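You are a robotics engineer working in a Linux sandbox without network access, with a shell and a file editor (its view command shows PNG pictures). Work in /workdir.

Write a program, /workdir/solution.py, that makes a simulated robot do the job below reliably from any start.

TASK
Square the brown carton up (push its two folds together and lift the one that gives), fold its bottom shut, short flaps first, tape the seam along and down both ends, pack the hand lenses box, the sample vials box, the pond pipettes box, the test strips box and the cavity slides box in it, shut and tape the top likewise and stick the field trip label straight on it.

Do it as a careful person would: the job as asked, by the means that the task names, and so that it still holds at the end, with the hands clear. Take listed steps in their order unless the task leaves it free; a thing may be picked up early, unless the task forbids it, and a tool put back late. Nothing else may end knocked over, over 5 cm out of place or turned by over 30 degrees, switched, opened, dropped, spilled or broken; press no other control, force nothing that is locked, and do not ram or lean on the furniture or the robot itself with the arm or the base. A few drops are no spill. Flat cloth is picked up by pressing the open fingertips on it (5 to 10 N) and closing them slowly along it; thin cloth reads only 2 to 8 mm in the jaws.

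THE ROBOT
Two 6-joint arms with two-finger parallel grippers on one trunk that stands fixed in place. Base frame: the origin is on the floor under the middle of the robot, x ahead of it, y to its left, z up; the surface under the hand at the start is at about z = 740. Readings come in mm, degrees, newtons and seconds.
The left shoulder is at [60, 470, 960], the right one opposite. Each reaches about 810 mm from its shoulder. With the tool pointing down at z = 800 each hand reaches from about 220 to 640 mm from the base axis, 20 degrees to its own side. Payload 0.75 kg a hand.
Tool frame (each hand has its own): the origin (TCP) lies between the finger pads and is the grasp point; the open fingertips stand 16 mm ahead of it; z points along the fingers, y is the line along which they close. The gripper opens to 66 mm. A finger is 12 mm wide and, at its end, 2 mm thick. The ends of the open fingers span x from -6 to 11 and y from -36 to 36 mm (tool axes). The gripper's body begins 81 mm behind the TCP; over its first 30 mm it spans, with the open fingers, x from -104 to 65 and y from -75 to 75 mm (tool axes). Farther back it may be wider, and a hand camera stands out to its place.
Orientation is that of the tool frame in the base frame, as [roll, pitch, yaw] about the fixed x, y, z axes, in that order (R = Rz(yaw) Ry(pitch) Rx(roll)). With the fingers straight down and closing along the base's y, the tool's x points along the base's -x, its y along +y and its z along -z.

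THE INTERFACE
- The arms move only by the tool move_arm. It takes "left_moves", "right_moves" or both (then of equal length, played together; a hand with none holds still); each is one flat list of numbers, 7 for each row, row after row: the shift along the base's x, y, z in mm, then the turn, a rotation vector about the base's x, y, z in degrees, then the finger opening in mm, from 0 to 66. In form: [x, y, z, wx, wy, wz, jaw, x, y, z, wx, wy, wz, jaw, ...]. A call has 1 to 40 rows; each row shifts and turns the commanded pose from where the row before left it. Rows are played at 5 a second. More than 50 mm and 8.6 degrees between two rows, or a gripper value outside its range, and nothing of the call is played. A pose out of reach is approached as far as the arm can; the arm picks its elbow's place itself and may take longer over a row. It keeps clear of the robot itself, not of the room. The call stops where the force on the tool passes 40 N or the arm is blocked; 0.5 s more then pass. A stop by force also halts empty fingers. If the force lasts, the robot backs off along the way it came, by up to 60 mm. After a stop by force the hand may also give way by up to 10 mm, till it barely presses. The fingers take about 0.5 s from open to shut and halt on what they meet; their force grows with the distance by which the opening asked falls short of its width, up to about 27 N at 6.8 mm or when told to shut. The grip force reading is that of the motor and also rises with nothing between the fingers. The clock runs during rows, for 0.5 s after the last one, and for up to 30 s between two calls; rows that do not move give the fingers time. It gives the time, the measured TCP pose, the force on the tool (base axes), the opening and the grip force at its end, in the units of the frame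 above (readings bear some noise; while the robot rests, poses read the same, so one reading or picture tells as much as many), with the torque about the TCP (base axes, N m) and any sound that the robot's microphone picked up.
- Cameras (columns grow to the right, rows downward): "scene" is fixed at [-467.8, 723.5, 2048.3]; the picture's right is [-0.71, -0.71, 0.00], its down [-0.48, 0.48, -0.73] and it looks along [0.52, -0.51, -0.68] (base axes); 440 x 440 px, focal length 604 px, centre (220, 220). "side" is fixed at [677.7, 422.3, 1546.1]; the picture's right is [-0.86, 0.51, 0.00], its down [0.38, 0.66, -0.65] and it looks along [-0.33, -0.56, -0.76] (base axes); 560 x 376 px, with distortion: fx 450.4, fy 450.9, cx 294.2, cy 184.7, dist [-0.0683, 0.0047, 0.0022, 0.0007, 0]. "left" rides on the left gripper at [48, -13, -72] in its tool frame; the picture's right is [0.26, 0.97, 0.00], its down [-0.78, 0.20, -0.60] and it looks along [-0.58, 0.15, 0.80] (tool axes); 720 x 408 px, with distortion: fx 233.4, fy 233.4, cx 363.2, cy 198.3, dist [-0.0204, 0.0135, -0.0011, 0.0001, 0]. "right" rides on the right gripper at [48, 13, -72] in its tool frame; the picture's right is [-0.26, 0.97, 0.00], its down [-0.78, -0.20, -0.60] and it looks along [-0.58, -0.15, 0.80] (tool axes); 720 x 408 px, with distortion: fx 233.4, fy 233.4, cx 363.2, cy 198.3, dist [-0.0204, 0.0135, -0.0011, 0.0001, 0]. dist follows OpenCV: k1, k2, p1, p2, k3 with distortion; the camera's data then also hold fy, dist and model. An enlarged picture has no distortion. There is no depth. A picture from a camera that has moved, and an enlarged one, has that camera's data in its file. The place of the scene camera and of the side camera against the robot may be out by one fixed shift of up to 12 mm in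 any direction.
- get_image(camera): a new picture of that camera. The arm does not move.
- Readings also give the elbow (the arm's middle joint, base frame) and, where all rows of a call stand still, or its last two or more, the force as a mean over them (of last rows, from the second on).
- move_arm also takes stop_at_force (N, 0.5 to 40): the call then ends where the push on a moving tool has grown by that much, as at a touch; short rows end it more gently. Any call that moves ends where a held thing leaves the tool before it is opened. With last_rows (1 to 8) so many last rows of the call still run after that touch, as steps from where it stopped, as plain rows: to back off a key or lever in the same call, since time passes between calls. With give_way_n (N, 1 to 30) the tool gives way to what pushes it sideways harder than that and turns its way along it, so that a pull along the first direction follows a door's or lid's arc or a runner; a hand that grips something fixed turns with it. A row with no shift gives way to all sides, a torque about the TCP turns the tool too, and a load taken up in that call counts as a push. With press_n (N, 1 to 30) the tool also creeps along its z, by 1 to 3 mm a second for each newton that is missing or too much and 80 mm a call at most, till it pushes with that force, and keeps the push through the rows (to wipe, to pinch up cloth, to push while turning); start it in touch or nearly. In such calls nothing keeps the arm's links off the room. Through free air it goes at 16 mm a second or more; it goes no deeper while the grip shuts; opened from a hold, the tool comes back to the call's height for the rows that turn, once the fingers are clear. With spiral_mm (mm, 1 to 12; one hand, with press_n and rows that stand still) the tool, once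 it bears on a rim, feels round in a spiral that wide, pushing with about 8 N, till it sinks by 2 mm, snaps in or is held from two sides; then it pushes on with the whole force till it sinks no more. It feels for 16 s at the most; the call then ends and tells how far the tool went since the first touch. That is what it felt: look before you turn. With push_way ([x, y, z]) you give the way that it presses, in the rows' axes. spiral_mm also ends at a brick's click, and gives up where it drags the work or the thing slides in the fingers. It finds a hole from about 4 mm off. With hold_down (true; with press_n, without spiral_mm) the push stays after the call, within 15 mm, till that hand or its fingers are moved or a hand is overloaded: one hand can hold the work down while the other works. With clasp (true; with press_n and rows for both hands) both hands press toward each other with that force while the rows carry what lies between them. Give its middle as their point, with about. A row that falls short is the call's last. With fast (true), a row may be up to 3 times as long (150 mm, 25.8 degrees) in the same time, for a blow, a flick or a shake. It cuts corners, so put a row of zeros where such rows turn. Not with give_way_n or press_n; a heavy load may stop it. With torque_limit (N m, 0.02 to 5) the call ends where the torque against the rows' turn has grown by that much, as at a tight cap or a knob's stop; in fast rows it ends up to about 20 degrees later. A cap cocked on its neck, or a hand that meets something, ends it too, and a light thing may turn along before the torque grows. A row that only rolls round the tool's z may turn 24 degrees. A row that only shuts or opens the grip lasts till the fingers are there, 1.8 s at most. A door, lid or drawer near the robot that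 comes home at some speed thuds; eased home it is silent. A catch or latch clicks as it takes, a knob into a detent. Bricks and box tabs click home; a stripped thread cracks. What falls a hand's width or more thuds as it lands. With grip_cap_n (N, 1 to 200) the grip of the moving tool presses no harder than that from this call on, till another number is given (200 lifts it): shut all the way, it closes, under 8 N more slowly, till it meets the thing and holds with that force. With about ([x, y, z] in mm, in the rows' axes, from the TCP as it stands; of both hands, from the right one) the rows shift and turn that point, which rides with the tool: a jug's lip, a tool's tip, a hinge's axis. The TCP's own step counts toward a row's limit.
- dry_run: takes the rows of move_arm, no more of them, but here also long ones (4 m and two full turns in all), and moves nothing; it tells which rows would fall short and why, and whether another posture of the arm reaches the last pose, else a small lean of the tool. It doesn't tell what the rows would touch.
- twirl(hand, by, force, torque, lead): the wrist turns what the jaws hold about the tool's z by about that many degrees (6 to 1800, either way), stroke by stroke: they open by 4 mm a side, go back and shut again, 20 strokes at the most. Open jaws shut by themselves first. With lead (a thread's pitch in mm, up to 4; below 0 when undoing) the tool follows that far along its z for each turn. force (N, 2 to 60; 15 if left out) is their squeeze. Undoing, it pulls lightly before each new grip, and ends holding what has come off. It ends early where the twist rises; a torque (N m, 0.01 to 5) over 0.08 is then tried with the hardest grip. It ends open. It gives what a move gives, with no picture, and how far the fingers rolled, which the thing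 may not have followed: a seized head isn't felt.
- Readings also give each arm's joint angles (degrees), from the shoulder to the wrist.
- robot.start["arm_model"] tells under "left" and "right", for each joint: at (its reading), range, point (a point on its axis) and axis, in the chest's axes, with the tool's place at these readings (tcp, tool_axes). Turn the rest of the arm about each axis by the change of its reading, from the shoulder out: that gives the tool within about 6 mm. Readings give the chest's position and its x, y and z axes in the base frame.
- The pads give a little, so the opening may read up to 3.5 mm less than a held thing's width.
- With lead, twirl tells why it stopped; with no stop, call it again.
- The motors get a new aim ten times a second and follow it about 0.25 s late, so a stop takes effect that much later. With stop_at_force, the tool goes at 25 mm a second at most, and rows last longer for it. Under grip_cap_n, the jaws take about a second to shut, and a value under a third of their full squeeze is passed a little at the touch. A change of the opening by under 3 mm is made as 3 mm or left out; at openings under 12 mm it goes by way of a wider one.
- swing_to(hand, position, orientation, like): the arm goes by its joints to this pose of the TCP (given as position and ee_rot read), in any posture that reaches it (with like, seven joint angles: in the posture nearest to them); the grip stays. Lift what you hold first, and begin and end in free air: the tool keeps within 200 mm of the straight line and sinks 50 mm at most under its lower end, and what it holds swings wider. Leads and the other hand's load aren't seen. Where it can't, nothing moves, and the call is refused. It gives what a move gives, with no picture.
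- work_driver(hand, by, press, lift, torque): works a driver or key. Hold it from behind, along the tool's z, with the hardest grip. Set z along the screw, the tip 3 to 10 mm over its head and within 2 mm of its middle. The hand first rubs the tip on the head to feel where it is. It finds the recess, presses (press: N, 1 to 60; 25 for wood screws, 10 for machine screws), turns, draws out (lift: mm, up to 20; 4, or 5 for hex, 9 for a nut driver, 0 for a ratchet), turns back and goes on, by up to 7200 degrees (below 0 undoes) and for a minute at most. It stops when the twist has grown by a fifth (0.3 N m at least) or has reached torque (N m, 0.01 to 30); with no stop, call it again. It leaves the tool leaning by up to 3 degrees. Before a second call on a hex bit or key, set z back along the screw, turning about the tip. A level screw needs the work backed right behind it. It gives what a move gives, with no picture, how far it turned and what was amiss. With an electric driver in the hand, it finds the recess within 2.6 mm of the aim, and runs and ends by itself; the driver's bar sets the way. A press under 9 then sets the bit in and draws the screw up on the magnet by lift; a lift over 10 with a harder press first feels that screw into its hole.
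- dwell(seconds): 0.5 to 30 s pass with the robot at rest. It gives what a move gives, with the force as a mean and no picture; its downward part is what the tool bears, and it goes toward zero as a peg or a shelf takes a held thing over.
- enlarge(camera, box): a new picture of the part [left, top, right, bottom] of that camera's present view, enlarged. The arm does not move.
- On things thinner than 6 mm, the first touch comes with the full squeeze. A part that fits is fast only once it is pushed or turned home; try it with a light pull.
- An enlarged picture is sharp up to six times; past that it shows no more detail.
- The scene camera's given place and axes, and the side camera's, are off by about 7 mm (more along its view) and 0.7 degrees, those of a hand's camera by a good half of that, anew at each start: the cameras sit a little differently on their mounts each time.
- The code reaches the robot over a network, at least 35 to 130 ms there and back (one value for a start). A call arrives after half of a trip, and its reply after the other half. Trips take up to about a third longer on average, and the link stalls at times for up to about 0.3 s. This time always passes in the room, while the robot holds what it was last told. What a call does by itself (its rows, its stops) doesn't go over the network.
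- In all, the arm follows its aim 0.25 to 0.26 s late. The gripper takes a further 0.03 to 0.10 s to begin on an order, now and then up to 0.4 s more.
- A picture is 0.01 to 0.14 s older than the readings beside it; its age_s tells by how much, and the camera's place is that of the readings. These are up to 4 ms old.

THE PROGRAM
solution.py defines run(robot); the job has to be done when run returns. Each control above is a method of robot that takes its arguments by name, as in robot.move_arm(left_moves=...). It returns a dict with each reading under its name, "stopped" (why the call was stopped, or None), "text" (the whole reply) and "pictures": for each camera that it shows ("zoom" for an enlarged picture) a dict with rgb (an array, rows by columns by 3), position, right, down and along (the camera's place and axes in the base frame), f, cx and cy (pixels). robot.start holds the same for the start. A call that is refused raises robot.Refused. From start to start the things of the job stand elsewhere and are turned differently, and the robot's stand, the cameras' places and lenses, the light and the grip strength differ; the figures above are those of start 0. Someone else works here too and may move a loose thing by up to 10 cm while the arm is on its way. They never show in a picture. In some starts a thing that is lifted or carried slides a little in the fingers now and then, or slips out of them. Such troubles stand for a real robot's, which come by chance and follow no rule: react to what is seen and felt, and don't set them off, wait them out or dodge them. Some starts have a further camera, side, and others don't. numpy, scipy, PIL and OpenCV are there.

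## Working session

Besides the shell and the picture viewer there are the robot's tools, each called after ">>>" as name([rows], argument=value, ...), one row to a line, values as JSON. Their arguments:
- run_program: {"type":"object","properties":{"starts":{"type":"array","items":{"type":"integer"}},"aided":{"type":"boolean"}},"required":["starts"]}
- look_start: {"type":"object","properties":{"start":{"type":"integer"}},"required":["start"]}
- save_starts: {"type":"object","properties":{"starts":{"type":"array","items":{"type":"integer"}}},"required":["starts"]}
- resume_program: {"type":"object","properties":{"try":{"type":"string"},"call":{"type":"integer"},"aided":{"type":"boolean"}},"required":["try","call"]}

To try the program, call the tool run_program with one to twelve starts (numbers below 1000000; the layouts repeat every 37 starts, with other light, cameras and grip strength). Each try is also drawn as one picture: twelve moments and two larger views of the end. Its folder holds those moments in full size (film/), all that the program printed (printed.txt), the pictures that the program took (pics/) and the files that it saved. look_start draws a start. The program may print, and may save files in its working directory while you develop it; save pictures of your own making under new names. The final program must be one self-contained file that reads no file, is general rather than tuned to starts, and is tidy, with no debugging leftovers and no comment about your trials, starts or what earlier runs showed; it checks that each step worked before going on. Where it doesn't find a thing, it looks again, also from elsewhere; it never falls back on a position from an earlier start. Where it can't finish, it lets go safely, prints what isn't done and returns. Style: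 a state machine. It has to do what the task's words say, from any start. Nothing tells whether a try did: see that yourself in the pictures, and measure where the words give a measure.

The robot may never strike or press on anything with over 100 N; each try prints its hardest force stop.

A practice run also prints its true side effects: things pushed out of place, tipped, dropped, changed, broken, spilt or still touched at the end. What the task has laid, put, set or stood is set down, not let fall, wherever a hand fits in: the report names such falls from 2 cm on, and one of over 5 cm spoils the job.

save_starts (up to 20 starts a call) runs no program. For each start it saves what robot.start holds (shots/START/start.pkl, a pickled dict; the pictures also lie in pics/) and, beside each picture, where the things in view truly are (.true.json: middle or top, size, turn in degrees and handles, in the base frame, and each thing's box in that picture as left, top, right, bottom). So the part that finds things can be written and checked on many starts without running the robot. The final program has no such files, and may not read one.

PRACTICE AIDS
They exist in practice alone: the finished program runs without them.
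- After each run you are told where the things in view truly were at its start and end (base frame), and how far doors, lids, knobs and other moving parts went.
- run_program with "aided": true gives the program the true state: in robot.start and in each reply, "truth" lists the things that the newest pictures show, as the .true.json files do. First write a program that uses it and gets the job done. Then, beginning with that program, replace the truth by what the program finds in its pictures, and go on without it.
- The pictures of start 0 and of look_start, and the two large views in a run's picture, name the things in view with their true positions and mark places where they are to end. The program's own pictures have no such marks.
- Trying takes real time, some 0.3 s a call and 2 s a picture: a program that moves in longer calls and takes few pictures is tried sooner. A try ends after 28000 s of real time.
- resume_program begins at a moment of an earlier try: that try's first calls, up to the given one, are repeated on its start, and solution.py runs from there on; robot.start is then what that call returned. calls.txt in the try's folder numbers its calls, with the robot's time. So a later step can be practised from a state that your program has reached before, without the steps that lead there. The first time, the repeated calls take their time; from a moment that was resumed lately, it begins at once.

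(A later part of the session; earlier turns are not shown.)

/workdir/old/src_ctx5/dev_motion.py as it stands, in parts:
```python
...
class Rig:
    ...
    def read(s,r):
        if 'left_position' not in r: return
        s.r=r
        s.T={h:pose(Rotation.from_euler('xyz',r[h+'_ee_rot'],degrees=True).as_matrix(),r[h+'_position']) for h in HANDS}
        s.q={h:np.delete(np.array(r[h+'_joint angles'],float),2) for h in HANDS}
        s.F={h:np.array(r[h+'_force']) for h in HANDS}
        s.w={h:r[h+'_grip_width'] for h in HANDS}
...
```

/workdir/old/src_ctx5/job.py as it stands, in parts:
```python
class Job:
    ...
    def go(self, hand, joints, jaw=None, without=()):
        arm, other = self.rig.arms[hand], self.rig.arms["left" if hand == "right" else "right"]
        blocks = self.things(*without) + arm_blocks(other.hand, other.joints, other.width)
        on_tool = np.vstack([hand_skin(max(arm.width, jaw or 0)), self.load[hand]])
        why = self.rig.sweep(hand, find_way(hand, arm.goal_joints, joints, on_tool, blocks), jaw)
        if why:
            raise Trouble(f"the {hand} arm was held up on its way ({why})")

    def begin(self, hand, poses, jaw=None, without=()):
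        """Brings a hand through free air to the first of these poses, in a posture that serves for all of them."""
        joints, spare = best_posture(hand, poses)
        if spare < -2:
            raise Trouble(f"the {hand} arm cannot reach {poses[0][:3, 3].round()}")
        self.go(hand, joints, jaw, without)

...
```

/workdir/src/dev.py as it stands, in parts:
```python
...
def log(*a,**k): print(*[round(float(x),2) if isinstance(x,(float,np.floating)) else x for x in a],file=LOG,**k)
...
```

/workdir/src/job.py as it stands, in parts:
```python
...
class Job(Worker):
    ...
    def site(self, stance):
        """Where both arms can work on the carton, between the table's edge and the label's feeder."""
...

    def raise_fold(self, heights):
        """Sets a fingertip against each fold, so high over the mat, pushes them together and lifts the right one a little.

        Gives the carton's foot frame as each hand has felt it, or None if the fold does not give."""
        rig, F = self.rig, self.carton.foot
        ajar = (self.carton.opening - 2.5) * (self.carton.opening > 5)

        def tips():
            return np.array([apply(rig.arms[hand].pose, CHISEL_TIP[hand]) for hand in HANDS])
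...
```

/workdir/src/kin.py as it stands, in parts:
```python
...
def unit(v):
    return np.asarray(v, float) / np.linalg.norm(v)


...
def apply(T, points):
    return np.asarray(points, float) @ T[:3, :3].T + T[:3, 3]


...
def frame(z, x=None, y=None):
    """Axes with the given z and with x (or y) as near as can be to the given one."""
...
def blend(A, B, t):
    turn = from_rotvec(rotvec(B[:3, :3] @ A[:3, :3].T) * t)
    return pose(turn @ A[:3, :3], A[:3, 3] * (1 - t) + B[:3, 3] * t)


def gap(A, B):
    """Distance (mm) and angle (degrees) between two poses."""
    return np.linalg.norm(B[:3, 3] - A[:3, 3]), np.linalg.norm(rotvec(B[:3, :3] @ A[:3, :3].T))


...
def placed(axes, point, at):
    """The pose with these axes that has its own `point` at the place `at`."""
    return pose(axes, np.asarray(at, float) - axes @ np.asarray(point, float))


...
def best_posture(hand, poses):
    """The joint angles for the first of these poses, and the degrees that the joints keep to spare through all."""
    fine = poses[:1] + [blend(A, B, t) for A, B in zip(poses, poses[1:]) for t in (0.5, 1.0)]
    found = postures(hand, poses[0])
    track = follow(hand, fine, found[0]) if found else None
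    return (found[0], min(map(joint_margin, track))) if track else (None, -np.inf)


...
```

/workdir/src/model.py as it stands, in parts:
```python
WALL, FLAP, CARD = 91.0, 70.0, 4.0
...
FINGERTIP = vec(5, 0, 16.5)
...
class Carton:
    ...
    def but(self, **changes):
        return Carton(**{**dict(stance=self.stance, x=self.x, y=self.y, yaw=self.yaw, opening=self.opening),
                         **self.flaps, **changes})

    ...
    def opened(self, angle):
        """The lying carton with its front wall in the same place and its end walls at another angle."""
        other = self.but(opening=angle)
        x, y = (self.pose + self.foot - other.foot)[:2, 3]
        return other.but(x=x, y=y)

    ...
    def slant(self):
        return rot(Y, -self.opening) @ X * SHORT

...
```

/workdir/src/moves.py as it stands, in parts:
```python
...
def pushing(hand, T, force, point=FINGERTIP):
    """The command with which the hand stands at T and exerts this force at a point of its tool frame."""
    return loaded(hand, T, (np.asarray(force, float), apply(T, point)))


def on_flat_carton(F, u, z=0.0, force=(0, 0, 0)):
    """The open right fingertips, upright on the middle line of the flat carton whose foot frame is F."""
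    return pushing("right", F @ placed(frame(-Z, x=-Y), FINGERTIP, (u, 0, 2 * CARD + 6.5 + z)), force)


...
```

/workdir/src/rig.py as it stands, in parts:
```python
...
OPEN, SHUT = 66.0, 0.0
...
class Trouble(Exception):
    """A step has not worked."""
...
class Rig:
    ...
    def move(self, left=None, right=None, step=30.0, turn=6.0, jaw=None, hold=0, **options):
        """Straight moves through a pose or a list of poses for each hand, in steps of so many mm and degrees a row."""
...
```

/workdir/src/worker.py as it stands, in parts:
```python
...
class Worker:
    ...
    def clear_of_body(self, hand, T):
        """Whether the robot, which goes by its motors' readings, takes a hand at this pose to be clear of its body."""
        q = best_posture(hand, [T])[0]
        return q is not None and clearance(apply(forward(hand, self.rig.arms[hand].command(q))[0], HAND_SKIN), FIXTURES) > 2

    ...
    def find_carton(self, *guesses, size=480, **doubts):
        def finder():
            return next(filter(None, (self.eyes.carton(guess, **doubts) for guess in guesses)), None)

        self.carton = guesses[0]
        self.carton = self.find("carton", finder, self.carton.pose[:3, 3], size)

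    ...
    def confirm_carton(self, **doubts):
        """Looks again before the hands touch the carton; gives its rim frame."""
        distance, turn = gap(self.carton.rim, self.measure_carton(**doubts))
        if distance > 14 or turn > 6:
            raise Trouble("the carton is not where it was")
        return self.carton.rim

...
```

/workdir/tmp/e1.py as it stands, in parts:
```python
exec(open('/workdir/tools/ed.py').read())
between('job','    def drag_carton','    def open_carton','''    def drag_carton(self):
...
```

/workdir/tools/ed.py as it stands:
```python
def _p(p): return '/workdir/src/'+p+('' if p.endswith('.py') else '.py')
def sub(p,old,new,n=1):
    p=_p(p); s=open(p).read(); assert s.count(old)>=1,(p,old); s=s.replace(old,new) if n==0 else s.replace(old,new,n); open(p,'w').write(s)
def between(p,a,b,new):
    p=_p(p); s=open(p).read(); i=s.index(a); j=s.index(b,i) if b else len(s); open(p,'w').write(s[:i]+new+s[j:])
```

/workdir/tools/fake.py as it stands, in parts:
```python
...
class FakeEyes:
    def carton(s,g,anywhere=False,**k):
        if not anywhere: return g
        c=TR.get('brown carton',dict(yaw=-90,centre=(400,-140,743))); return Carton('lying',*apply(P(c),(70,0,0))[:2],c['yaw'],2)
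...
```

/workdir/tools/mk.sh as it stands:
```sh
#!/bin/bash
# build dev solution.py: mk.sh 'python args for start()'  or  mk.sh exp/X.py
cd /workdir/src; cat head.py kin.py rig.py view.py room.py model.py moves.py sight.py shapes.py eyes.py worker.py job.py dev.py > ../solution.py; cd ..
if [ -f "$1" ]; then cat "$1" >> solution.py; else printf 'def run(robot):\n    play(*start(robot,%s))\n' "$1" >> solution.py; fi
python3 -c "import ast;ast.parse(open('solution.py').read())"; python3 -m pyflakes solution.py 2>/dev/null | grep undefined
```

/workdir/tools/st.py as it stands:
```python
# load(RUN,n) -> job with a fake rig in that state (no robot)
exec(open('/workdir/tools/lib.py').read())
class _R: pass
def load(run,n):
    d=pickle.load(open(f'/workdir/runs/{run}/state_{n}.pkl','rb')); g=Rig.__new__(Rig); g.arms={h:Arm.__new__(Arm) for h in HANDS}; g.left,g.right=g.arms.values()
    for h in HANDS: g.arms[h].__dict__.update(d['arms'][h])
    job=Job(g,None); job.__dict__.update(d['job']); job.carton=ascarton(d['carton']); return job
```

```bash
cd /workdir && sed -n 190,238p src/job.py; sed -n '/^def drag/,/^def raised/p' src/moves.py | head -70; sed -n 1,60p src/room.py; grep -n "clear_of_body" src/*.py; sed -n 1,30p src/moves.py
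```

```text
        return "clear_site"

    def site(self, stance):
        """Where both arms can work on the carton, between the table's edge and the label's feeder."""
        x = max(322.0, self.edge + 90)
        feeder = apply(self.label, [(-62, -27, 0), (62, -27, 0)])[:, 0].min()
        if stance == "lying":
            return dict(stance=stance, yaw=-90.0, x=min(x + 25, feeder - 130), y=-195.0)
        if stance == "bottom up":
            return dict(stance=stance, yaw=-90.0, x=x, y=-157 - 0.2 * (x - 322))
        x = max(x, np.clip(feeder - 155, 310 if "tape the top" in self.done else 350, 370))
        return dict(stance=stance, yaw=-91.5, x=x, y=-163 - 0.24 * max(self.edge - 228, 0) if self.boxes else -146.0)

    def clear_site(self):
        """Moves what lies in the way, and the boxes that the standing carton would put out of reach."""
        self.make_room(150)
        for name in self.nearest_first():
            if self.remoteness(name) > FARTHEST_BOX:
                self.shift_box(name, self.free_places(name), near_will_do=True)
        self.park("left")
        return "stand_bottom_up" if self.carton.opening > 65 else "drag_carton"

    def drag_carton(self):
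        """Walks the flat carton to where both hands can get at its folds, each time by the end that has farther to go."""
        rig, goal = self.rig, self.carton.but(opening=2.0, **self.site("lying"))
        for _ in range(9):
            F, G = self.carton.foot, goal.foot
            distance, turn = gap(F, G)
            if distance < 18 and turn < 5 and self.carton.opening < 15:
                return "open_carton"
            ways = []
            for u in (75,) if self.carton.opening > 15 or turn < 4 else (195, -62):
                shift = apply(G, u * X) - apply(F, u * X)
                way = [on_flat_carton(F, u, 70 + self.carton.slant[2]), on_flat_carton(F, u, 12), on_flat_carton(F, u, 0, -6 * Z),
                       *(on_flat_carton(blend(F, G, t), u, 0, 2 * unit(shift) - 6 * Z) for t in np.linspace(0.25, 1, 4)),
                       on_flat_carton(G, u), on_flat_carton(G, u, 90)]
                ways.append((best_posture("right", way)[1] > 5, np.linalg.norm(shift) + 0.2 * np.sign(u) * shift @ F[:3, 0], way))
            way = max(ways, key=lambda way: way[:2])[2]
            log("   drag", [(w[0], round(w[1])) for w in ways])  # dev
            self.begin("right", way, OPEN)
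            self.confirm_carton()
            rig.move(right=way[1], step=15)
            rig.move(right=way[2], step=2.5, hold=1)
            rig.move(right=way[3:7], step=10, turn=3, hold=1)
            rig.move(right=way[7:])
            creased = self.carton.opening > 5
            self.find_carton(goal.opened(2.0 + 6 * creased), opening=15.0 * creased)
        raise Trouble("the flat carton does not follow the hand")



def block(T, low, high):
    """An obstacle: the box between two corners in the frame T."""
    low, high = np.asarray(low, float), np.asarray(high, float)
    return inverse(T @ pose(None, (low + high) / 2)), (high - low) / 2


def skin(low, high, spacing=30.0):
    """Points on the faces of a box."""
    axes = [np.linspace(a, b, int(np.ceil((b - a) / spacing)) + 1) for a, b in zip(low, high)]
    points = np.array(list(itertools.product(*axes)))
    return points[(np.isclose(points, low) | np.isclose(points, high)).any(1)]


def distances(points, blocks):
    """The distance from each obstacle (rows) to each point; below zero inside one."""
    into, half = map(np.array, zip(*blocks))
    d = np.abs(into[:, :3, :3] @ points.T + into[:, :3, 3:]) - half[..., None]
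    return np.sqrt((np.maximum(d, 0) ** 2).sum(1)) + np.minimum(d.max(1), 0)


def clearance(points, blocks):
    return distances(points, blocks).min()


HAND_PARTS = [((-35, -70, -105), (35, 70, -72)), ((35, -30, -85), (65, 30, -58)),
              ((-110, -25, -135), (-55, 25, -92)), ((-35, -35, -230), (35, 35, -105))]
HAND_SKIN = np.vstack([skin(*part, spacing=24.0) for part in HAND_PARTS])
FIXTURES = [block(np.eye(4), (-500, -1200, 0), (1200, 1200, TABLE)),
            block(np.eye(4), (-300, -700, 0), (183, 700, 842))]


def hand_skin(jaw):
    """Points on a hand, in its tool frame."""
    depth = np.array([0.0, 12.0, 25.0, 45.0, 70.0])
    fingers = [(x, side * y, TIP - d) for d in depth for side in (-1, 1)
               for x in (-0.38 * d, 10 + 0.3 * d) for y in (jaw / 2, jaw / 2 + 1 + min(0.44 * d, 27))]
    return np.vstack([fingers, HAND_SKIN])


def forearm(hand, q):
    _, elbow, wrist = forward(hand, q)
    return pose(frame(wrist - elbow, x=np.cross(Z, wrist - SHOULDER[hand])), elbow)


FOREARM_PART = (-28, -28, -30), (28, 28, FOREARM)
FOREARM_SKIN = skin(*FOREARM_PART, spacing=60.0)


def arm_skin(hand, q, on_tool):
    return np.vstack([apply(forward(hand, q)[0], on_tool), apply(forearm(hand, q), FOREARM_SKIN)])


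def arm_blocks(hand, q, jaw):
    T = forward(hand, q)[0]
    fingers = (-20, -jaw / 2 - 20, -72), (28, jaw / 2 + 20, TIP)
    return [block(T, *part) for part in HAND_PARTS + [fingers]] + [block(forearm(hand, q), *FOREARM_PART)]


src/job.py:693:        if clearance(apply(pinch, hand_skin(44)), FIXTURES) > 1 and self.clear_of_body("left", pinch):
src/job.py:899:        dip = next((dip for dip in (21.5, 23.5, 25.5, 27.5) if self.clear_of_body("left", beside_seam(B, dip, 0, 11))), 29.5)
src/worker.py:34:    def clear_of_body(self, hand, T):


BOX_GRIP_N, GUN_SWING_N, FULL_GRIP_N, LABEL_JAW = 12, 15, 200, 32.0
LEFT_FOLD, RIGHT_FOLD = -LONG / 2, LONG / 2 + SHORT
CHISEL_TIP = {"left": FINGERTIP, "right": FINGERTIP - Y * OPEN / 2}


def pushing(hand, T, force, point=FINGERTIP):
    """The command with which the hand stands at T and exerts this force at a point of its tool frame."""
    return loaded(hand, T, (np.asarray(force, float), apply(T, point)))


def on_flat_carton(F, u, z=0.0, force=(0, 0, 0)):
    """The open right fingertips, upright on the middle line of the flat carton whose foot frame is F."""
    return pushing("right", F @ placed(frame(-Z, x=-Y), FINGERTIP, (u, 0, 2 * CARD + 6.5 + z)), force)


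def chisel(hand, F, u, z, force=(0, 0, 0)):
    """A fingertip set against a fold of the lying carton, whose foot frame is F."""
    axes, tip = aimed(0, 55, -90) if hand == "left" else aimed(180, 55, 90), CHISEL_TIP[hand]
    return pushing(hand, F @ placed(axes, tip, (u, -25, z)), F[:3, :3] @ force, tip)


def raised_fold(F, angle, push=0.0, bend=0.0, off=0.0):
    """The right fingertip in the fold that gives, at this angle of the end wall, pushing toward the other fold."""
    out, onward = rot(Y, -angle) @ X, rot(Y, -angle) @ Z
    u, _, z = vec(LONG / 2, 0, CARD) + out * (SHORT + off)
    toward = -unit(X * LONG + out * SHORT) if not bend else -out
    return chisel("right", F, u, z, toward * push + onward * bend)
```

```bash
cd /workdir && sed -n 1,16p runs/162_start7405/log.txt | cut -c1-200; ls runs/162_start7405/pics | awk -F_ '$1>=150 && $1<=178' | tr '\n' ' '; cat tools/vs.py | head -20; grep -h "   drag" -A2 runs/16[02]_*/log.txt runs/156_*/log.txt | grep -v "^--" | cut -c1-100 | awk '/drag/{printf "\n%s",$0;next}{printf " %s %s %s %s",$9,$10,$11,$12}' | sed 's/np.True_, //g' | head -70
```

```text
== survey 0 t0
   cal 3422 0.18 0.95
   C #32 LRLRLR 1741 0.96 d0.3 ly [ 281.2 -240.2  -94.6    2. ] [0 0 0 0] | err [ 2.6  2.8 -0.   0. ] [0 0 0 0] 
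   hand lenses  #32 LRLRLR 615 0.98 d0.5 [ 287.7  154.4  756.  -176.7] | err [2.7 1.4 0.  0.3] 
   sample vials #32 LRLRLR 745 0.88 d0.5 [514.5 111.4 757.  143.7] | err [1.5 2.4 0.  0.7] 
   pond pipette #32 LRLRLR 735 0.97 d0.3 [391.7 140.6 754.   65.4] | err [2.7 1.6 0.  0.4] 
   test strips  #32 LRLRLR 361 0.93 d0.7 [268.8 292.  753.  147.4] | err [1.8 2.  0.  0.4] 
   cavity slide #32 LRLRLR 469 0.97 d0.6 [293.1  69.5 751.  153.5] | err [3.1 3.5 0.  0.5] 
   red tape gun #32 LRLRLR 511 0.67 d0.6 [ 388.8 -550.9  769.    -3.2] | err [1.8 5.1 0.  0.8] 
   field trip l #32 LRLRLR 548 0.48 d0.5 [511.9 -53.6 816.  -87.1] | err [ 0.9  3.4  1.  -0.1] 
   mat [ 302.6 -200.4    0.2  740.5] 2243 0.68 [344, 412, 489, 616, 893, 894, 2243, 2243, 2243]
   gauge -0.01 [2.  2.8 0. ]
   fixed scene [ 14.1  -1.2   8.9   6.5 -16.9  11.4] 828 0.97 [3.2 3.8 2.1 4.5 4.  3.4]
   fixed side [-3.7 -6.7 -3.8 -5.5 -2.9  6.4] 1066 0.88 [1.6 2.2 1.4 1.3 1.7 1.7]
== clear_site 38 t0
   hand lenses  #42 Lscsi 170 0.94 d0.7 [ 287.5  154.9  756.  -176.7] | err [ 0.4 -0.9  0.   0.4] 
150_zoom.json 150_zoom.png 151_zoom.json 151_zoom.png 152_zoom.json 152_zoom.png 153_zoom.json 153_zoom.png 155_left.json 155_left.png 156_zoom.json 156_zoom.png 157_zoom.json 157_zoom.png 165_left.json 165_left.png 171_left.json 171_left.png 172_zoom.json 172_zoom.png 173_zoom.json 173_zoom.png 177_right.json 177_right.png 178_zoom.json 178_zoom.png # vs.py RUN cols size n1 n2 ... (or a-b): sheet of saved views
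import sys; exec(open('/workdir/tools/lib.py').read())
run,cols,size=sys.argv[1],int(sys.argv[2]),int(sys.argv[3]); ns=[]
for a in sys.argv[4:]: ns+=list(range(int(a.split('-')[0]),int(a.split('-')[-1])+1))
ims=[]
for n in ns:
    f=f'/workdir/runs/{run}/pics/v{n:04d}.pkl'
    if not os.path.exists(f): continue
    im=pickle.load(open(f,'rb'))['rgb']; h,w=im.shape[:2]
    H=size*2//3; k=min(size/im.shape[1],H/im.shape[0]); im=cv2.resize(im,None,fx=k,fy=k,interpolation=cv2.INTER_AREA)[:H,:size]; o=np.zeros((H,size,3),'uint8'); o[:im.shape[0],:im.shape[1]]=im
    cv2.putText(o,str(n),(4,16),0,.55,(255,255,0),2); ims.append(o)
sheet(ims,cols)

   drag [(133), (51)] 385.3 -121.3 -65.2 2. 391.3 -172.7 -103.4 2.
   drag [(36), (70)] 390.9 -173.1 -103.6 2. 351.1 -188.6 -91. 2.
   drag [(90), (41)] 408.5 -216.5 -73. 2. 366.6 -196.8 -98. 2.
   drag [(2), (38)] 367.1 -197.2 -98.1 2. 351.2 -195.4 -91.8 2.
   drag [(67), (64)] 418.5 -243.5 -73.6 0.2] 417.4 -208.9 -106.6 2.
   drag [(9), (70)] 419.2 -210.9 -107.1 2. 390.1 -193.9 -93.6 2.
   drag [(75), (17)] 318.6 -171.9 -108.3 2. 347.4 -187.8 -91.3 2.
   drag [(51), (50)] 383.7 -163.1 -94.3 1.9] 383.3 -183.8 -105.7 2.
   drag [(19), (67)] 383.2 -183.4 -105.7 2. 345.6 -190.2 -92.7 2.
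   drag [(94), (104)] 377.8 -249.3 -52.6 3.9] 393.2 -188.3 -65.3 2.
   drag [(95), (11)] 391.8 -192.4 -65. 2. 359.2 -194.7 -95.3 2.
   drag [(1), (24)] 359.4 -194. -95.5 2. 347.1 -192.5 -90.6 2.
   drag [(91)] 265.5 -258.8 -90.9 2. 341.9 -192.2 -102.4 2.
   drag [(32), (22)] 341.6 -191.4 -102.4 2. 352.5 -191.9 -94.6 2.
   drag [(105), (161)] 350.1 -325.8 -99.5 2. 316.6 -191.1 -110.1 2.
   drag [(72), (14)] 315.4 -189.7 -110. 2. 343.3 -192.7 -89.3 2.
   drag [(77), (82)] 281.5 -239.5 -94.4 1.3] 293. -224.9 -97.1 2.
   drag [(68), (56)] 292.6 -226.5 -97.6 2. 292.7 -213.1 -59.6 2.
   drag [(8), (120)] 292.6 -213.3 -59.7 2. -0.7 14. ] F[1.
   drag [(8), (121)] 293.3 -212.8 -59.6 1.5] 0. 11.6] F[0. 0.
   drag [(8), (121)] 293.3 -212.7 -59.4 1.3] 14.5] F[1. 2. 3.]
   drag [(8), (121)] 292.7 -213. -59.3 1.4] 12.4] F[1. 2. 4.]
   drag [(9), (120)] 292.9 -212.9 -59.4 1.6] 12.8] F[1. 2. 4.]
   drag [(8), (121)] 293.8 -212.9 -59.6 1.5] 13.3] F[1. 2. 3.]
   drag [(59), (91)] 349.8 -268.3 -97.2 2. 344.9 -196.8 -94. 2.
   drag [(45), (74)] 392.9 -165.6 -103.6 1.5] 347.9 -189. -91.2 2.
   drag [(86)] 381.5 -294.4 -90.1 2. 350.6 -195.8 -89.5 2.
   drag [(44), (103)] 369.3 -212.8 -125.2 2. 329.3 -187.7 -105.2 2.
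   drag [(51), (16)] 328.5 -188.4 -105.1 2. 341.3 -192.1 -89. 2.
   drag [(33), (13)] 324.4 -198.3 -95.5 2. 336.4 -194.6 -83.8 2.
   drag [(3), (25)] 335.8 -195.1 -83.9 2. 348.1 -194.9 -89.2 2.
   drag [(46)] 345.2 -252.3 -86.3 2. 349.9 -195.4 -90.1 2.
   drag [(76), (16)] 318.4 -172. -108.4 2. 347.8 -189.3 -90.2 2.
   drag [(56), (63)] 357.9 -225. -65.9 2. 375.4 -195.4 -73.9 2.
   drag [(61), (11)] 374.6 -195.3 -73.7 2. 368. -193.3 -96.4 2.
   drag [(8), (35)] 367.3 -196.7 -96.3 2. 352.2 -195.8 -89.9 2.
   drag [(66), (69)] 329.7 -227.3 -117.5 1. 318.2 -196.5 -108.9 2.
   drag [(66), (17)] 318.8 -194. -108.9 2. 318.6 -195.8 -76.3 2.
   drag [(4), (58)] 319.4 -197.9 -76.2 2. 342.7 -197.6 -88. 2.
   drag [(82), (59)] 381.6 -226.7 -62.3 2. 352. -198.9 -89.7 2.
   drag [(110), (189)] 452.7 -330.2 -105.3 2. 400.1 -196.3 -87.8 2.
```

```bash
cd /workdir && python3 tools/vs.py 162_start7405 3 520 152-155 160-166 171-177; grep -h "   drag" -A2 runs/162_start7405/log.txt | head -3 >/dev/null; python3 - <<'E'
exec(open('/workdir/tools/st.py').read())
j=load('162_start7405',151); print(j.edge, j.site('lying'), j.label[:3,3])
E
```

```text
124.60211934034504 {'stance': 'lying', 'yaw': -90.0, 'x': 347.0, 'y': -195.0} [511.9 -53.6 816. ]
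```

View /workdir/tmp/a.png

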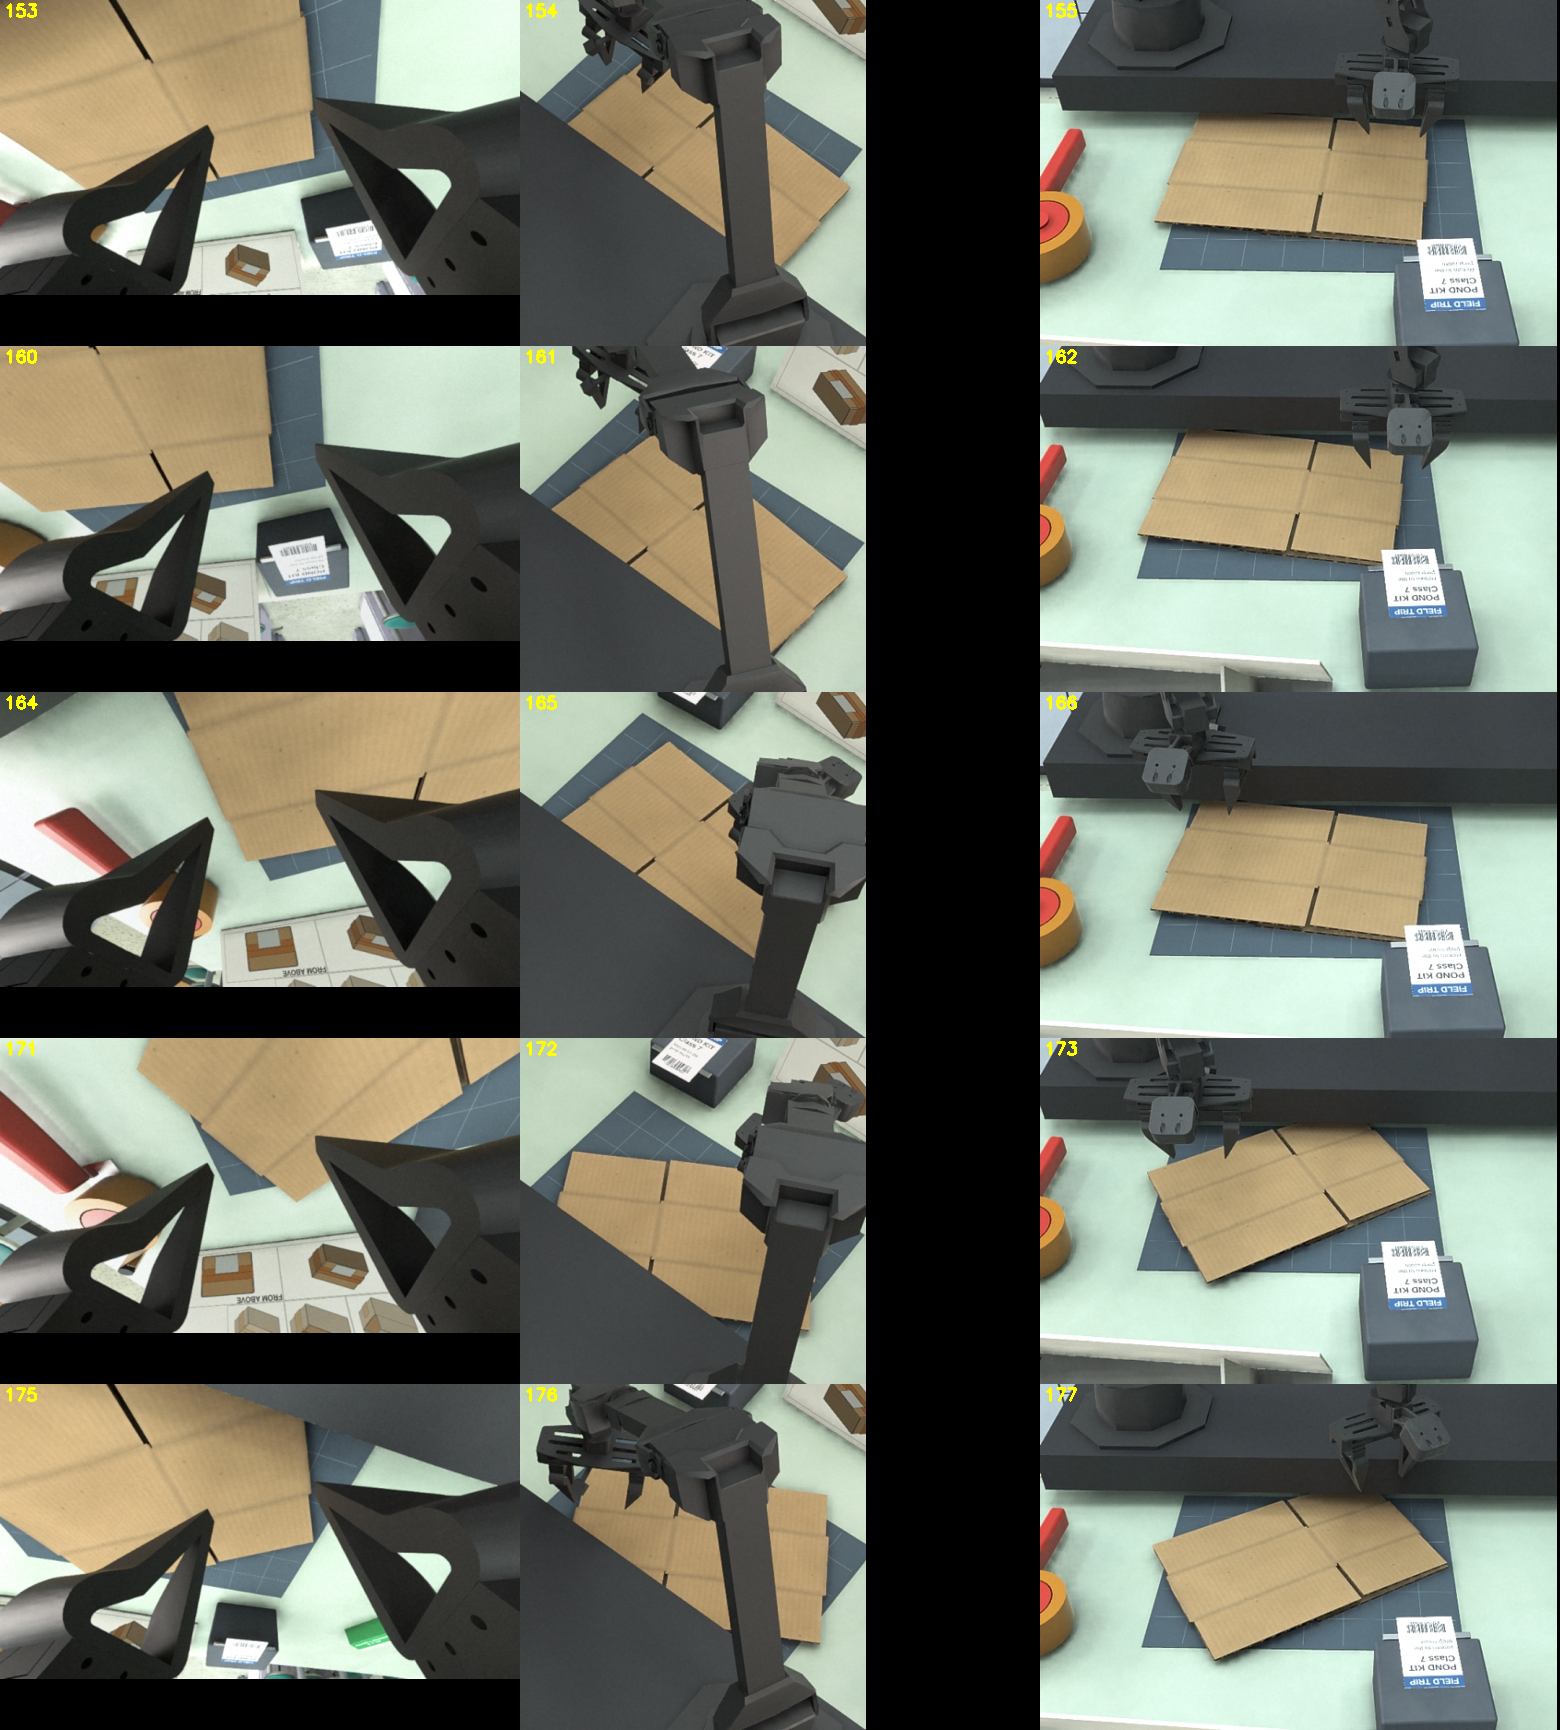

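```bash
cd /workdir && python3 - <<'E'
exec(open('tools/ed.py').read())
between('job','    def drag_carton(self):','    def raise_fold(self, heights):','''    def plan_drag(self, G):
        """A way to drag the flat carton to the foot frame G, by the part within reach that has farthest to go."""
        F, ways = self.carton.foot, []
        ends = [] if self.carton.opening > 15 or gap(F, G)[1] < 4 else [195 * X, -62 * X]
        for spot in ends + [75 * X, 75 * X + 35 * Y]:
            shift = apply(G, spot) - apply(F, spot)
            way = [on_flat_carton(F, spot, 70 + self.carton.slant[2]), on_flat_carton(F, spot, 12), on_flat_carton(F, spot, 0, -6 * Z),
                   *(on_flat_carton(blend(F, G, t), spot, 0, 2 * unit(shift) - 6 * Z) for t in np.linspace(0.25, 1, 4)),
                   on_flat_carton(G, spot), on_flat_carton(G, spot, 90)]
            within_reach = best_posture("right", way)[1] > 5 and self.clear_of_body("right", way[2])
            pull = np.sign(spot[0] - 75) * shift @ F[:3, 0]
            ways.append((within_reach, np.linalg.norm(shift) + 0.2 * pull - spot[1] / 2, way))
        log("   drag", [(w[0], round(w[1])) for w in ways])  # dev
        return max(ways, key=lambda way: way[:2])[2]

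    def drag_carton(self):
        """Walks the flat carton to where both hands can get at its folds."""
        rig, goal = self.rig, self.carton.but(opening=2.0, **self.site("lying"))
        for _ in range(9):
            distance, turn = gap(self.carton.foot, goal.foot)
            if distance < 18 and turn < 5 and self.carton.opening < 15:
                return "open_carton"
            way = self.plan_drag(goal.foot)
            self.begin("right", way, OPEN)
            self.confirm_carton()
            rig.move(right=way[1], step=15)
            rig.move(right=way[2], step=2.5, hold=1)
            rig.move(right=way[3:7], step=10, turn=3, hold=1)
            rig.move(right=way[7:])
            creased = self.carton.opening > 5
            self.find_carton(goal.opened(2.0 + 6 * creased), opening=15.0 * creased)
        raise Trouble("the flat carton does not follow the hand")

''')
sub('moves','''def on_flat_carton(F, u, z=0.0, force=(0, 0, 0)):
    """The open right fingertips, upright on the middle line of the flat carton whose foot frame is F."""
    return pushing("right", F @ placed(frame(-Z, x=-Y), FINGERTIP, (u, 0, 2 * CARD + 6.5 + z)), force)''','''def on_flat_carton(F, spot, z=0.0, force=(0, 0, 0)):
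    """The open right fingertips, upright on a spot of the flat carton whose foot frame is F."""
    return pushing("right", F @ placed(frame(-Z, x=-Y), FINGERTIP, spot + Z * (2 * CARD + 6.5 + z)), force)''')
E
grep -n "on_flat_carton" src/*.py | grep -v "spot"; grep -n "^CARD\|CARD *[,=]" src/model.py | head -3; grep -c "def raise_fold" src/job.py; tools/mk.sh "run='162_start7405',n=151,quiet=False,halt=3,stop='stand_bottom_up'"
```

```text
3:WALL, FLAP, CARD = 91.0, 70.0, 4.0
103:        half = vec(LONG + abs(self.slant[0]), WALL, self.slant[2]) / 2 + (CARD, 0, CARD)
1
```

>>> resume_program(try="162_start7405", call=151, aided=true)

```text
start 7405: the program ran to its end; ended at 256 s after 69 calls; force stops 0; side effects: none; picture: runs/163_start7405/film.png
truly, at the start (base frame, mm): brown carton middle [284.0, -173.0, 743.0], turned -95.0 degrees; hand lenses box middle [285.0, 153.0, 756.0], turned -177.0 degrees; brown carton inside top [245.0, -170.0, 815.0], turned -95.0 degrees; sample vials box middle [513.0, 109.0, 757.0], turned 143.0 degrees; pond pipettes box middle [389.0, 139.0, 754.0], turned 65.0 degrees; test strips box middle [267.0, 290.0, 753.0], turned 147.0 degrees; cavity slides box middle [290.0, 66.0, 751.0], turned 153.0 degrees; field trip label middle [511.0, -57.0, 815.0], turned -87.0 degrees; brown carton front top flap middle [365.0, -180.0, 743.0], turned to 0.0 degrees (shut 90.0, open 0.0); brown carton left top flap middle [364.0, -145.0, 750.0], turned to 0.0 degrees (shut 90.0, open 0.0); brown carton back top flap middle [354.0, -319.0, 752.0], turned to 0.0 degrees (shut 90.0, open 0.0); brown carton left wall middle [287.0, -138.0, 750.0], turned to 2.0 degrees (shut 90.0, open 0.0); brown carton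 back wall middle [273.0, -313.0, 752.0], turned to 178.0 degrees (shut 90.0, open 0.0); brown carton right top flap middle [347.0, -354.0, 746.0], turned to -0.0 degrees (shut 90.0, open 0.0); brown carton left bottom flap middle [210.0, -132.0, 750.0], turned to 0.0 degrees (shut 90.0, open 0.0); brown carton front bottom flap middle [203.0, -167.0, 743.0], turned to 0.0 degrees (shut 90.0, open 0.0)
truly, at the end (base frame, mm): brown carton middle [352.0, -120.0, 743.0], turned -91.0 degrees; hand lenses box middle [510.0, 228.0, 756.0], turned 151.0 degrees; brown carton inside top [312.0, -119.0, 815.0], turned -91.0 degrees; sample vials box middle [267.0, 391.0, 757.0], turned 159.0 degrees; pond pipettes box middle [426.0, 349.0, 754.0], turned 162.0 degrees; test strips box middle [267.0, 290.0, 753.0], turned 147.0 degrees; cavity slides box middle [389.0, 267.0, 751.0], turned 148.0 degrees; field trip label middle [511.0, -57.0, 815.0], turned -87.0 degrees; brown carton left wall middle [353.0, -24.0, 815.0], turned to 81.1 degrees (shut 90.0, open 0.0); brown carton left bottom flap middle [275.0, -23.0, 815.0], turned to 0.0 degrees (shut 90.0, open 0.0); brown carton back wall middle [351.0, -141.0, 885.0], turned to 98.9 degrees (shut 90.0, open 0.0); brown carton back bottom flap middle [270.0, -140.0, 885.0], turned to 0.0 degrees (shut 90.0, open 0.0); brown carton right wall middle [350.0, -237.0, 814.0], turned to 81.1 degrees (shut 90.0, open 0.0); brown carton right bottom flap middle [273.0, -236.0, 814.0], turned to 0.0 degrees (shut 90.0, open 0.0); brown carton left top flap middle [430.0, -25.0, 815.0], turned to 0.4 degrees (shut 90.0, open 0.0); brown carton back top flap middle [433.0, -142.0, 885.0], turned to 0.0 degrees (shut 90.0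, open 0.0)
truly, parts that move: brown carton front top flap turns from 90 (shut) to 0 (open) degrees: 0 at the start, 0 to 0 on the way, 0 at the end; brown carton left top flap turns from 90 (shut) to 0 (open) degrees: 0 at the start, 0 to 0.4 on the way, 0.4 at the end; brown carton back top flap turns from 90 (shut) to 0 (open) degrees: 0 at the start, 0 to 0 on the way, 0 at the end; brown carton left wall turns from 90 (shut) to 0 (open) degrees: 2 at the start, 2 to 135 on the way, 81.1 at the end; brown carton back wall turns from 90 (shut) to 0 (open) degrees: 178 at the start, 45 to 178 on the way, 98.9 at the end; brown carton right top flap turns from 90 (shut) to 0 (open) degrees: -0 at the start, -0 to -0 on the way, 0 at the end; brown carton left bottom flap turns from 90 (shut) to 0 (open) degrees: 0 at the start, 0 to 0 on the way, 0 at the end; brown carton front bottom flap turns from 90 (shut) to 0 (open) degrees: 0 at the start, 0 to 0.1 on the way, 0.1 at the end
```

```bash
cd /workdir && sed 's/np.True_/T/g;s/np.False_/F/g' runs/163_start7405/log.txt | cut -c1-130 | head -70
```

```text
== drag_carton 151 t0
   drag [(T, 77), (T, 82), (T, 80), (T, 64)]
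152 t185 r p[ 295.  -110.3  842. ] e[-1.5 -0.8 -3.1] F[-5. -7.  1.] w66.0 
   C #155 Rscsi 324 0.94 d0.8 ly [ 281.9 -239.4  -94.5    1.3] [0 0 0 0] | err [ 1.3  0.8  0.2 -0.7] [0 0 0 0] 
156 t187 r p[ 296.2 -109.   783.3] e[-0.3  0.5 -0.7] F[2. 2. 2.] w66.0 
157 t189 r p[ 293.5 -113.1  766.5] e[-1.1 -0.7 -0.6] F[1. 2. 8.] w66.0 
158 t192 r p[350.5 -67.8 765.5] e[-1.8 -1.9 -1.2] F[-7. -9.  4.] w66.0 
159 t193 r p[349.3 -63.9 858.7] e[-2.7 -0.9 -3.3] F[-1.  0. -6.] w66.0 
   C #162 Rscsi 294 0.84 d0.8 ly [ 297.1 -223.   -97.9    2. ] [0 0 0 0] | err [0.7 0.9 0.1 0. ] [0 0 0 0] 
   drag [(T, 65), (T, 50), (T, 58), (T, 43)]
163 t196 r p[ 286.6 -345.1  847.8] e[1.7 2.4 0.9] F[ 7.  4. -2.] w66.0 
   C #166 Rscsi 250 0.90 d0.9 ly [ 296.3 -224.1  -98.     2. ] [0 0 0 0] | err [-0.  -0.2  0.   0. ] [0 0 0 0] 
167 t198 r p[ 284.7 -348.2  781.4] e[-0.1 -0.6 -2.6] F[1. 1. 3.] w66.0 
168 t200 r p[ 282.6 -349.6  769. ] e[-0.3 -1.  -1.3] F[2. 2. 5.] w66.0 
169 t202 r p[ 350.4 -322.3  768.2] e[-1.2 -1.7 -2. ] F[-7. -2.  3.] w66.0 
170 t204 r p[ 351.7 -321.2  861.3] e[-0.3 -1.1 -0.7] F[-1. -0. -4.] w66.0 
   C #173 Rscsi 281 0.91 d0.9 ly [ 297.9 -210.4  -62.8    2. ] [0 0 0 0] | err [0.3 1.3 0.1 0. ] [0 0 0 0] 
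   drag [(T, 7), (F, 109), (T, 49), (T, 33)]
174 t206 r p[ 302.5 -213.   844.4] e[-2.2 -0.3 -2.5] F[-5. -6.  2.] w66.0 
   C #177 Rscsi 308 0.91 d0.9 ly [ 298.1 -209.8  -63.     2. ] [0 0 0 0] | err [0.3 1.8 0.  0. ] [0 0 0 0] 
178 t208 r p[ 302.6 -213.4  782.8] e[-2.1 -0.8 -1.2] F[2. 1. 5.] w66.0 
179 t210 r p[ 301.8 -214.7  769.8] e[-0.9  0.   1.1] F[ 1. -1. 11.] w65.8 
180 t213 r p[ 350.4 -200.7  769.6] e[-1.9  1.7  0.7] F[-9. -7.  8.] w66.0 
181 t214 r p[ 350.5 -200.   860.7] e[-1.5  0.1 -1.3] F[-0. -0. -5.] w66.0 
   C #184 Rscsi 395 0.92 d0.8 ly [ 352.  -195.2  -80.6    2. ] [0 0 0 0] | err [0.8 1.4 0.  0. ] [0 0 0 0] 
   drag [(T, 25), (T, 16), (T, 6), (T, -10)]
185 t216 r p[ 377.3 -317.4  848.6] e[-0.1  0.3  1.7] F[ 8.  4. -3.] w66.0 
   C #189 LRscsi 342 0.87 d0.6 ly [ 352.3 -196.   -80.6    2. ] [0 0 0 0] | err [0.9 0.5 0.  0. ] [0 0 0 0] 
190 t218 r p[ 375.8 -319.1  782. ] e[-1.6 -1.4 -2. ] F[-1.  1.  3.] w66.0 
191 t220 r p[ 374.7 -319.8  768.1] e[-0.  -0.8 -0.6] F[-2. -1.  8.] w66.0 
192 t222 r p[ 349.3 -320.8  769. ] e[1.9 0.3 0.8] F[ 6.  3. -5.] w66.0 
193 t223 r p[ 352.  -320.7  860.1] e[-0.  -0.7 -1.9] F[-1. -0. -6.] w66.0 
   C #196 Rscsi 318 0.85 d0.9 ly [ 351.9 -194.7  -90.     2. ] [0 0 0 0] | err [0.8 0.6 0.  0. ] [0 0 0 0] 
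== open_carton 196 t0
197 t226 r p[ 332.  -366.8  816.8] e[-0.  -0.7 -1.7] F[ 3. -0.  4.] w66.0 
198 t229 l p[329.1   3.1 798.5] e[-2.6 -0.6 -1. ] F[-5.  7.  4.] w0.0 
   C #202 LRscsi 450 0.87 d0.8 ly [ 351.8 -194.   -90.     2. ] [0 0 0 0] | err [ 1.   1.2 -0.   0. ] [0 0 0 0] 
203 t231 l p[330.2   4.2 761.1] e[-1.6 -0.2 -1.4] F[-4.  5.  4.] w0.0 r p[ 328.8 -365.7  780.2] e[-3.  -0.2 -1.2] F[-2. -1.  4.] w
204 t233 l p[330.2   4.2 755. ] e[ 1.3 -4.1  8.6] F[-4.  7. 15.] w0.0 r p[ 330.3 -366.7  774.8] e[ 0.3 -0.7  2.5] F[-4. -2. 19.] w
205 t235 l p[330.3  -1.7 756.8] e[-1.5  1.9 -1.8] F[-4.  5.  6.] w0.0 r p[ 332.  -358.3  783.9] e[ 0.1 -0.8  0.5] F[ 1. -0.  4.] w
206 t236 l p[331.4  -4.  757.5] e[-0.4 -0.4 -1.1] F[-5.  6.  3.] w0.0 r p[ 330.3 -358.2  781.9] e[-1.6 -0.7 -1.5] F[-2.  0.  3.] w
207 t236 l p[331.5  -4.3 757.6] e[-0.3 -0.7 -0.9] F[-3.  4.  4.] w0.0 r p[ 331.3 -357.1  782. ] e[-0.6  0.4 -1.4] F[-1.  0.  2.] w
208 t238 l p[326.8 -12.6 758.7] e[ 2.9  6.3 -4. ] F[-6. 12.  5.] w0.0 r p[ 331.5 -349.6  781.6] e[ 2.  -5.6 -2.5] F[-2. -4.  2.] w
209 t240 r p[ 332.2 -347.9  802.9] e[ 3.6 -7.3 -0.7] F[ 4. -5. -6.] w66.0 
   span (3.5, 4.5) 345.24 345.12210 t242 l p[326.3 -13.9 758.8] e[ 21.7  22.4 -13.8] F[-0. 18. -3.] w0.0 r p[ 331.4 -344.4  820.4]
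 3.89211 t244 r p[ 331.8 -330.7  851.7] e[  9.4 -16.7   1. ] F[ -1. -14.  -0.] w66.0 
 12.49 4.03 5.94
212 t246 l p[324.4 -15.2 758.9] e[ 8.6 10.6 -8. ] F[ 1.  7. -1.] w0.0 r p[ 327.8 -226.9  917.1] e[  6.3 -12.9  -3.8] F[-10. -17.  
213 t247 r p[ 328.1 -226.5  916.9] e[ 6.1 -7.9  5.3] F[ -8. -12.  20.] w65.6 
214 t250 l p[333.2 111.8 887. ] e[ 1.4  1.4 -1.5] F[ 6. -7. -4.] w0.0 
215 t252 r p[ 328.7 -118.2  876.5] e[-1.7  3.6  5. ] F[-8. -8. 15.] w65.2 
216 t256 r p[ 331.6 -266.8  986.3] e[-0.3 -1.   0.1] F[-0.  1. -6.] w66.0 
   C #220 LRscsi 434 0.92 d0.8 ly [ 354.  -125.4  -90.6   79.9] [0 0 0 0] | err [ 0.6  2.3  0.2 -1.2] [0 0 0 0] 
== stand_bottom_up 220 t0
```

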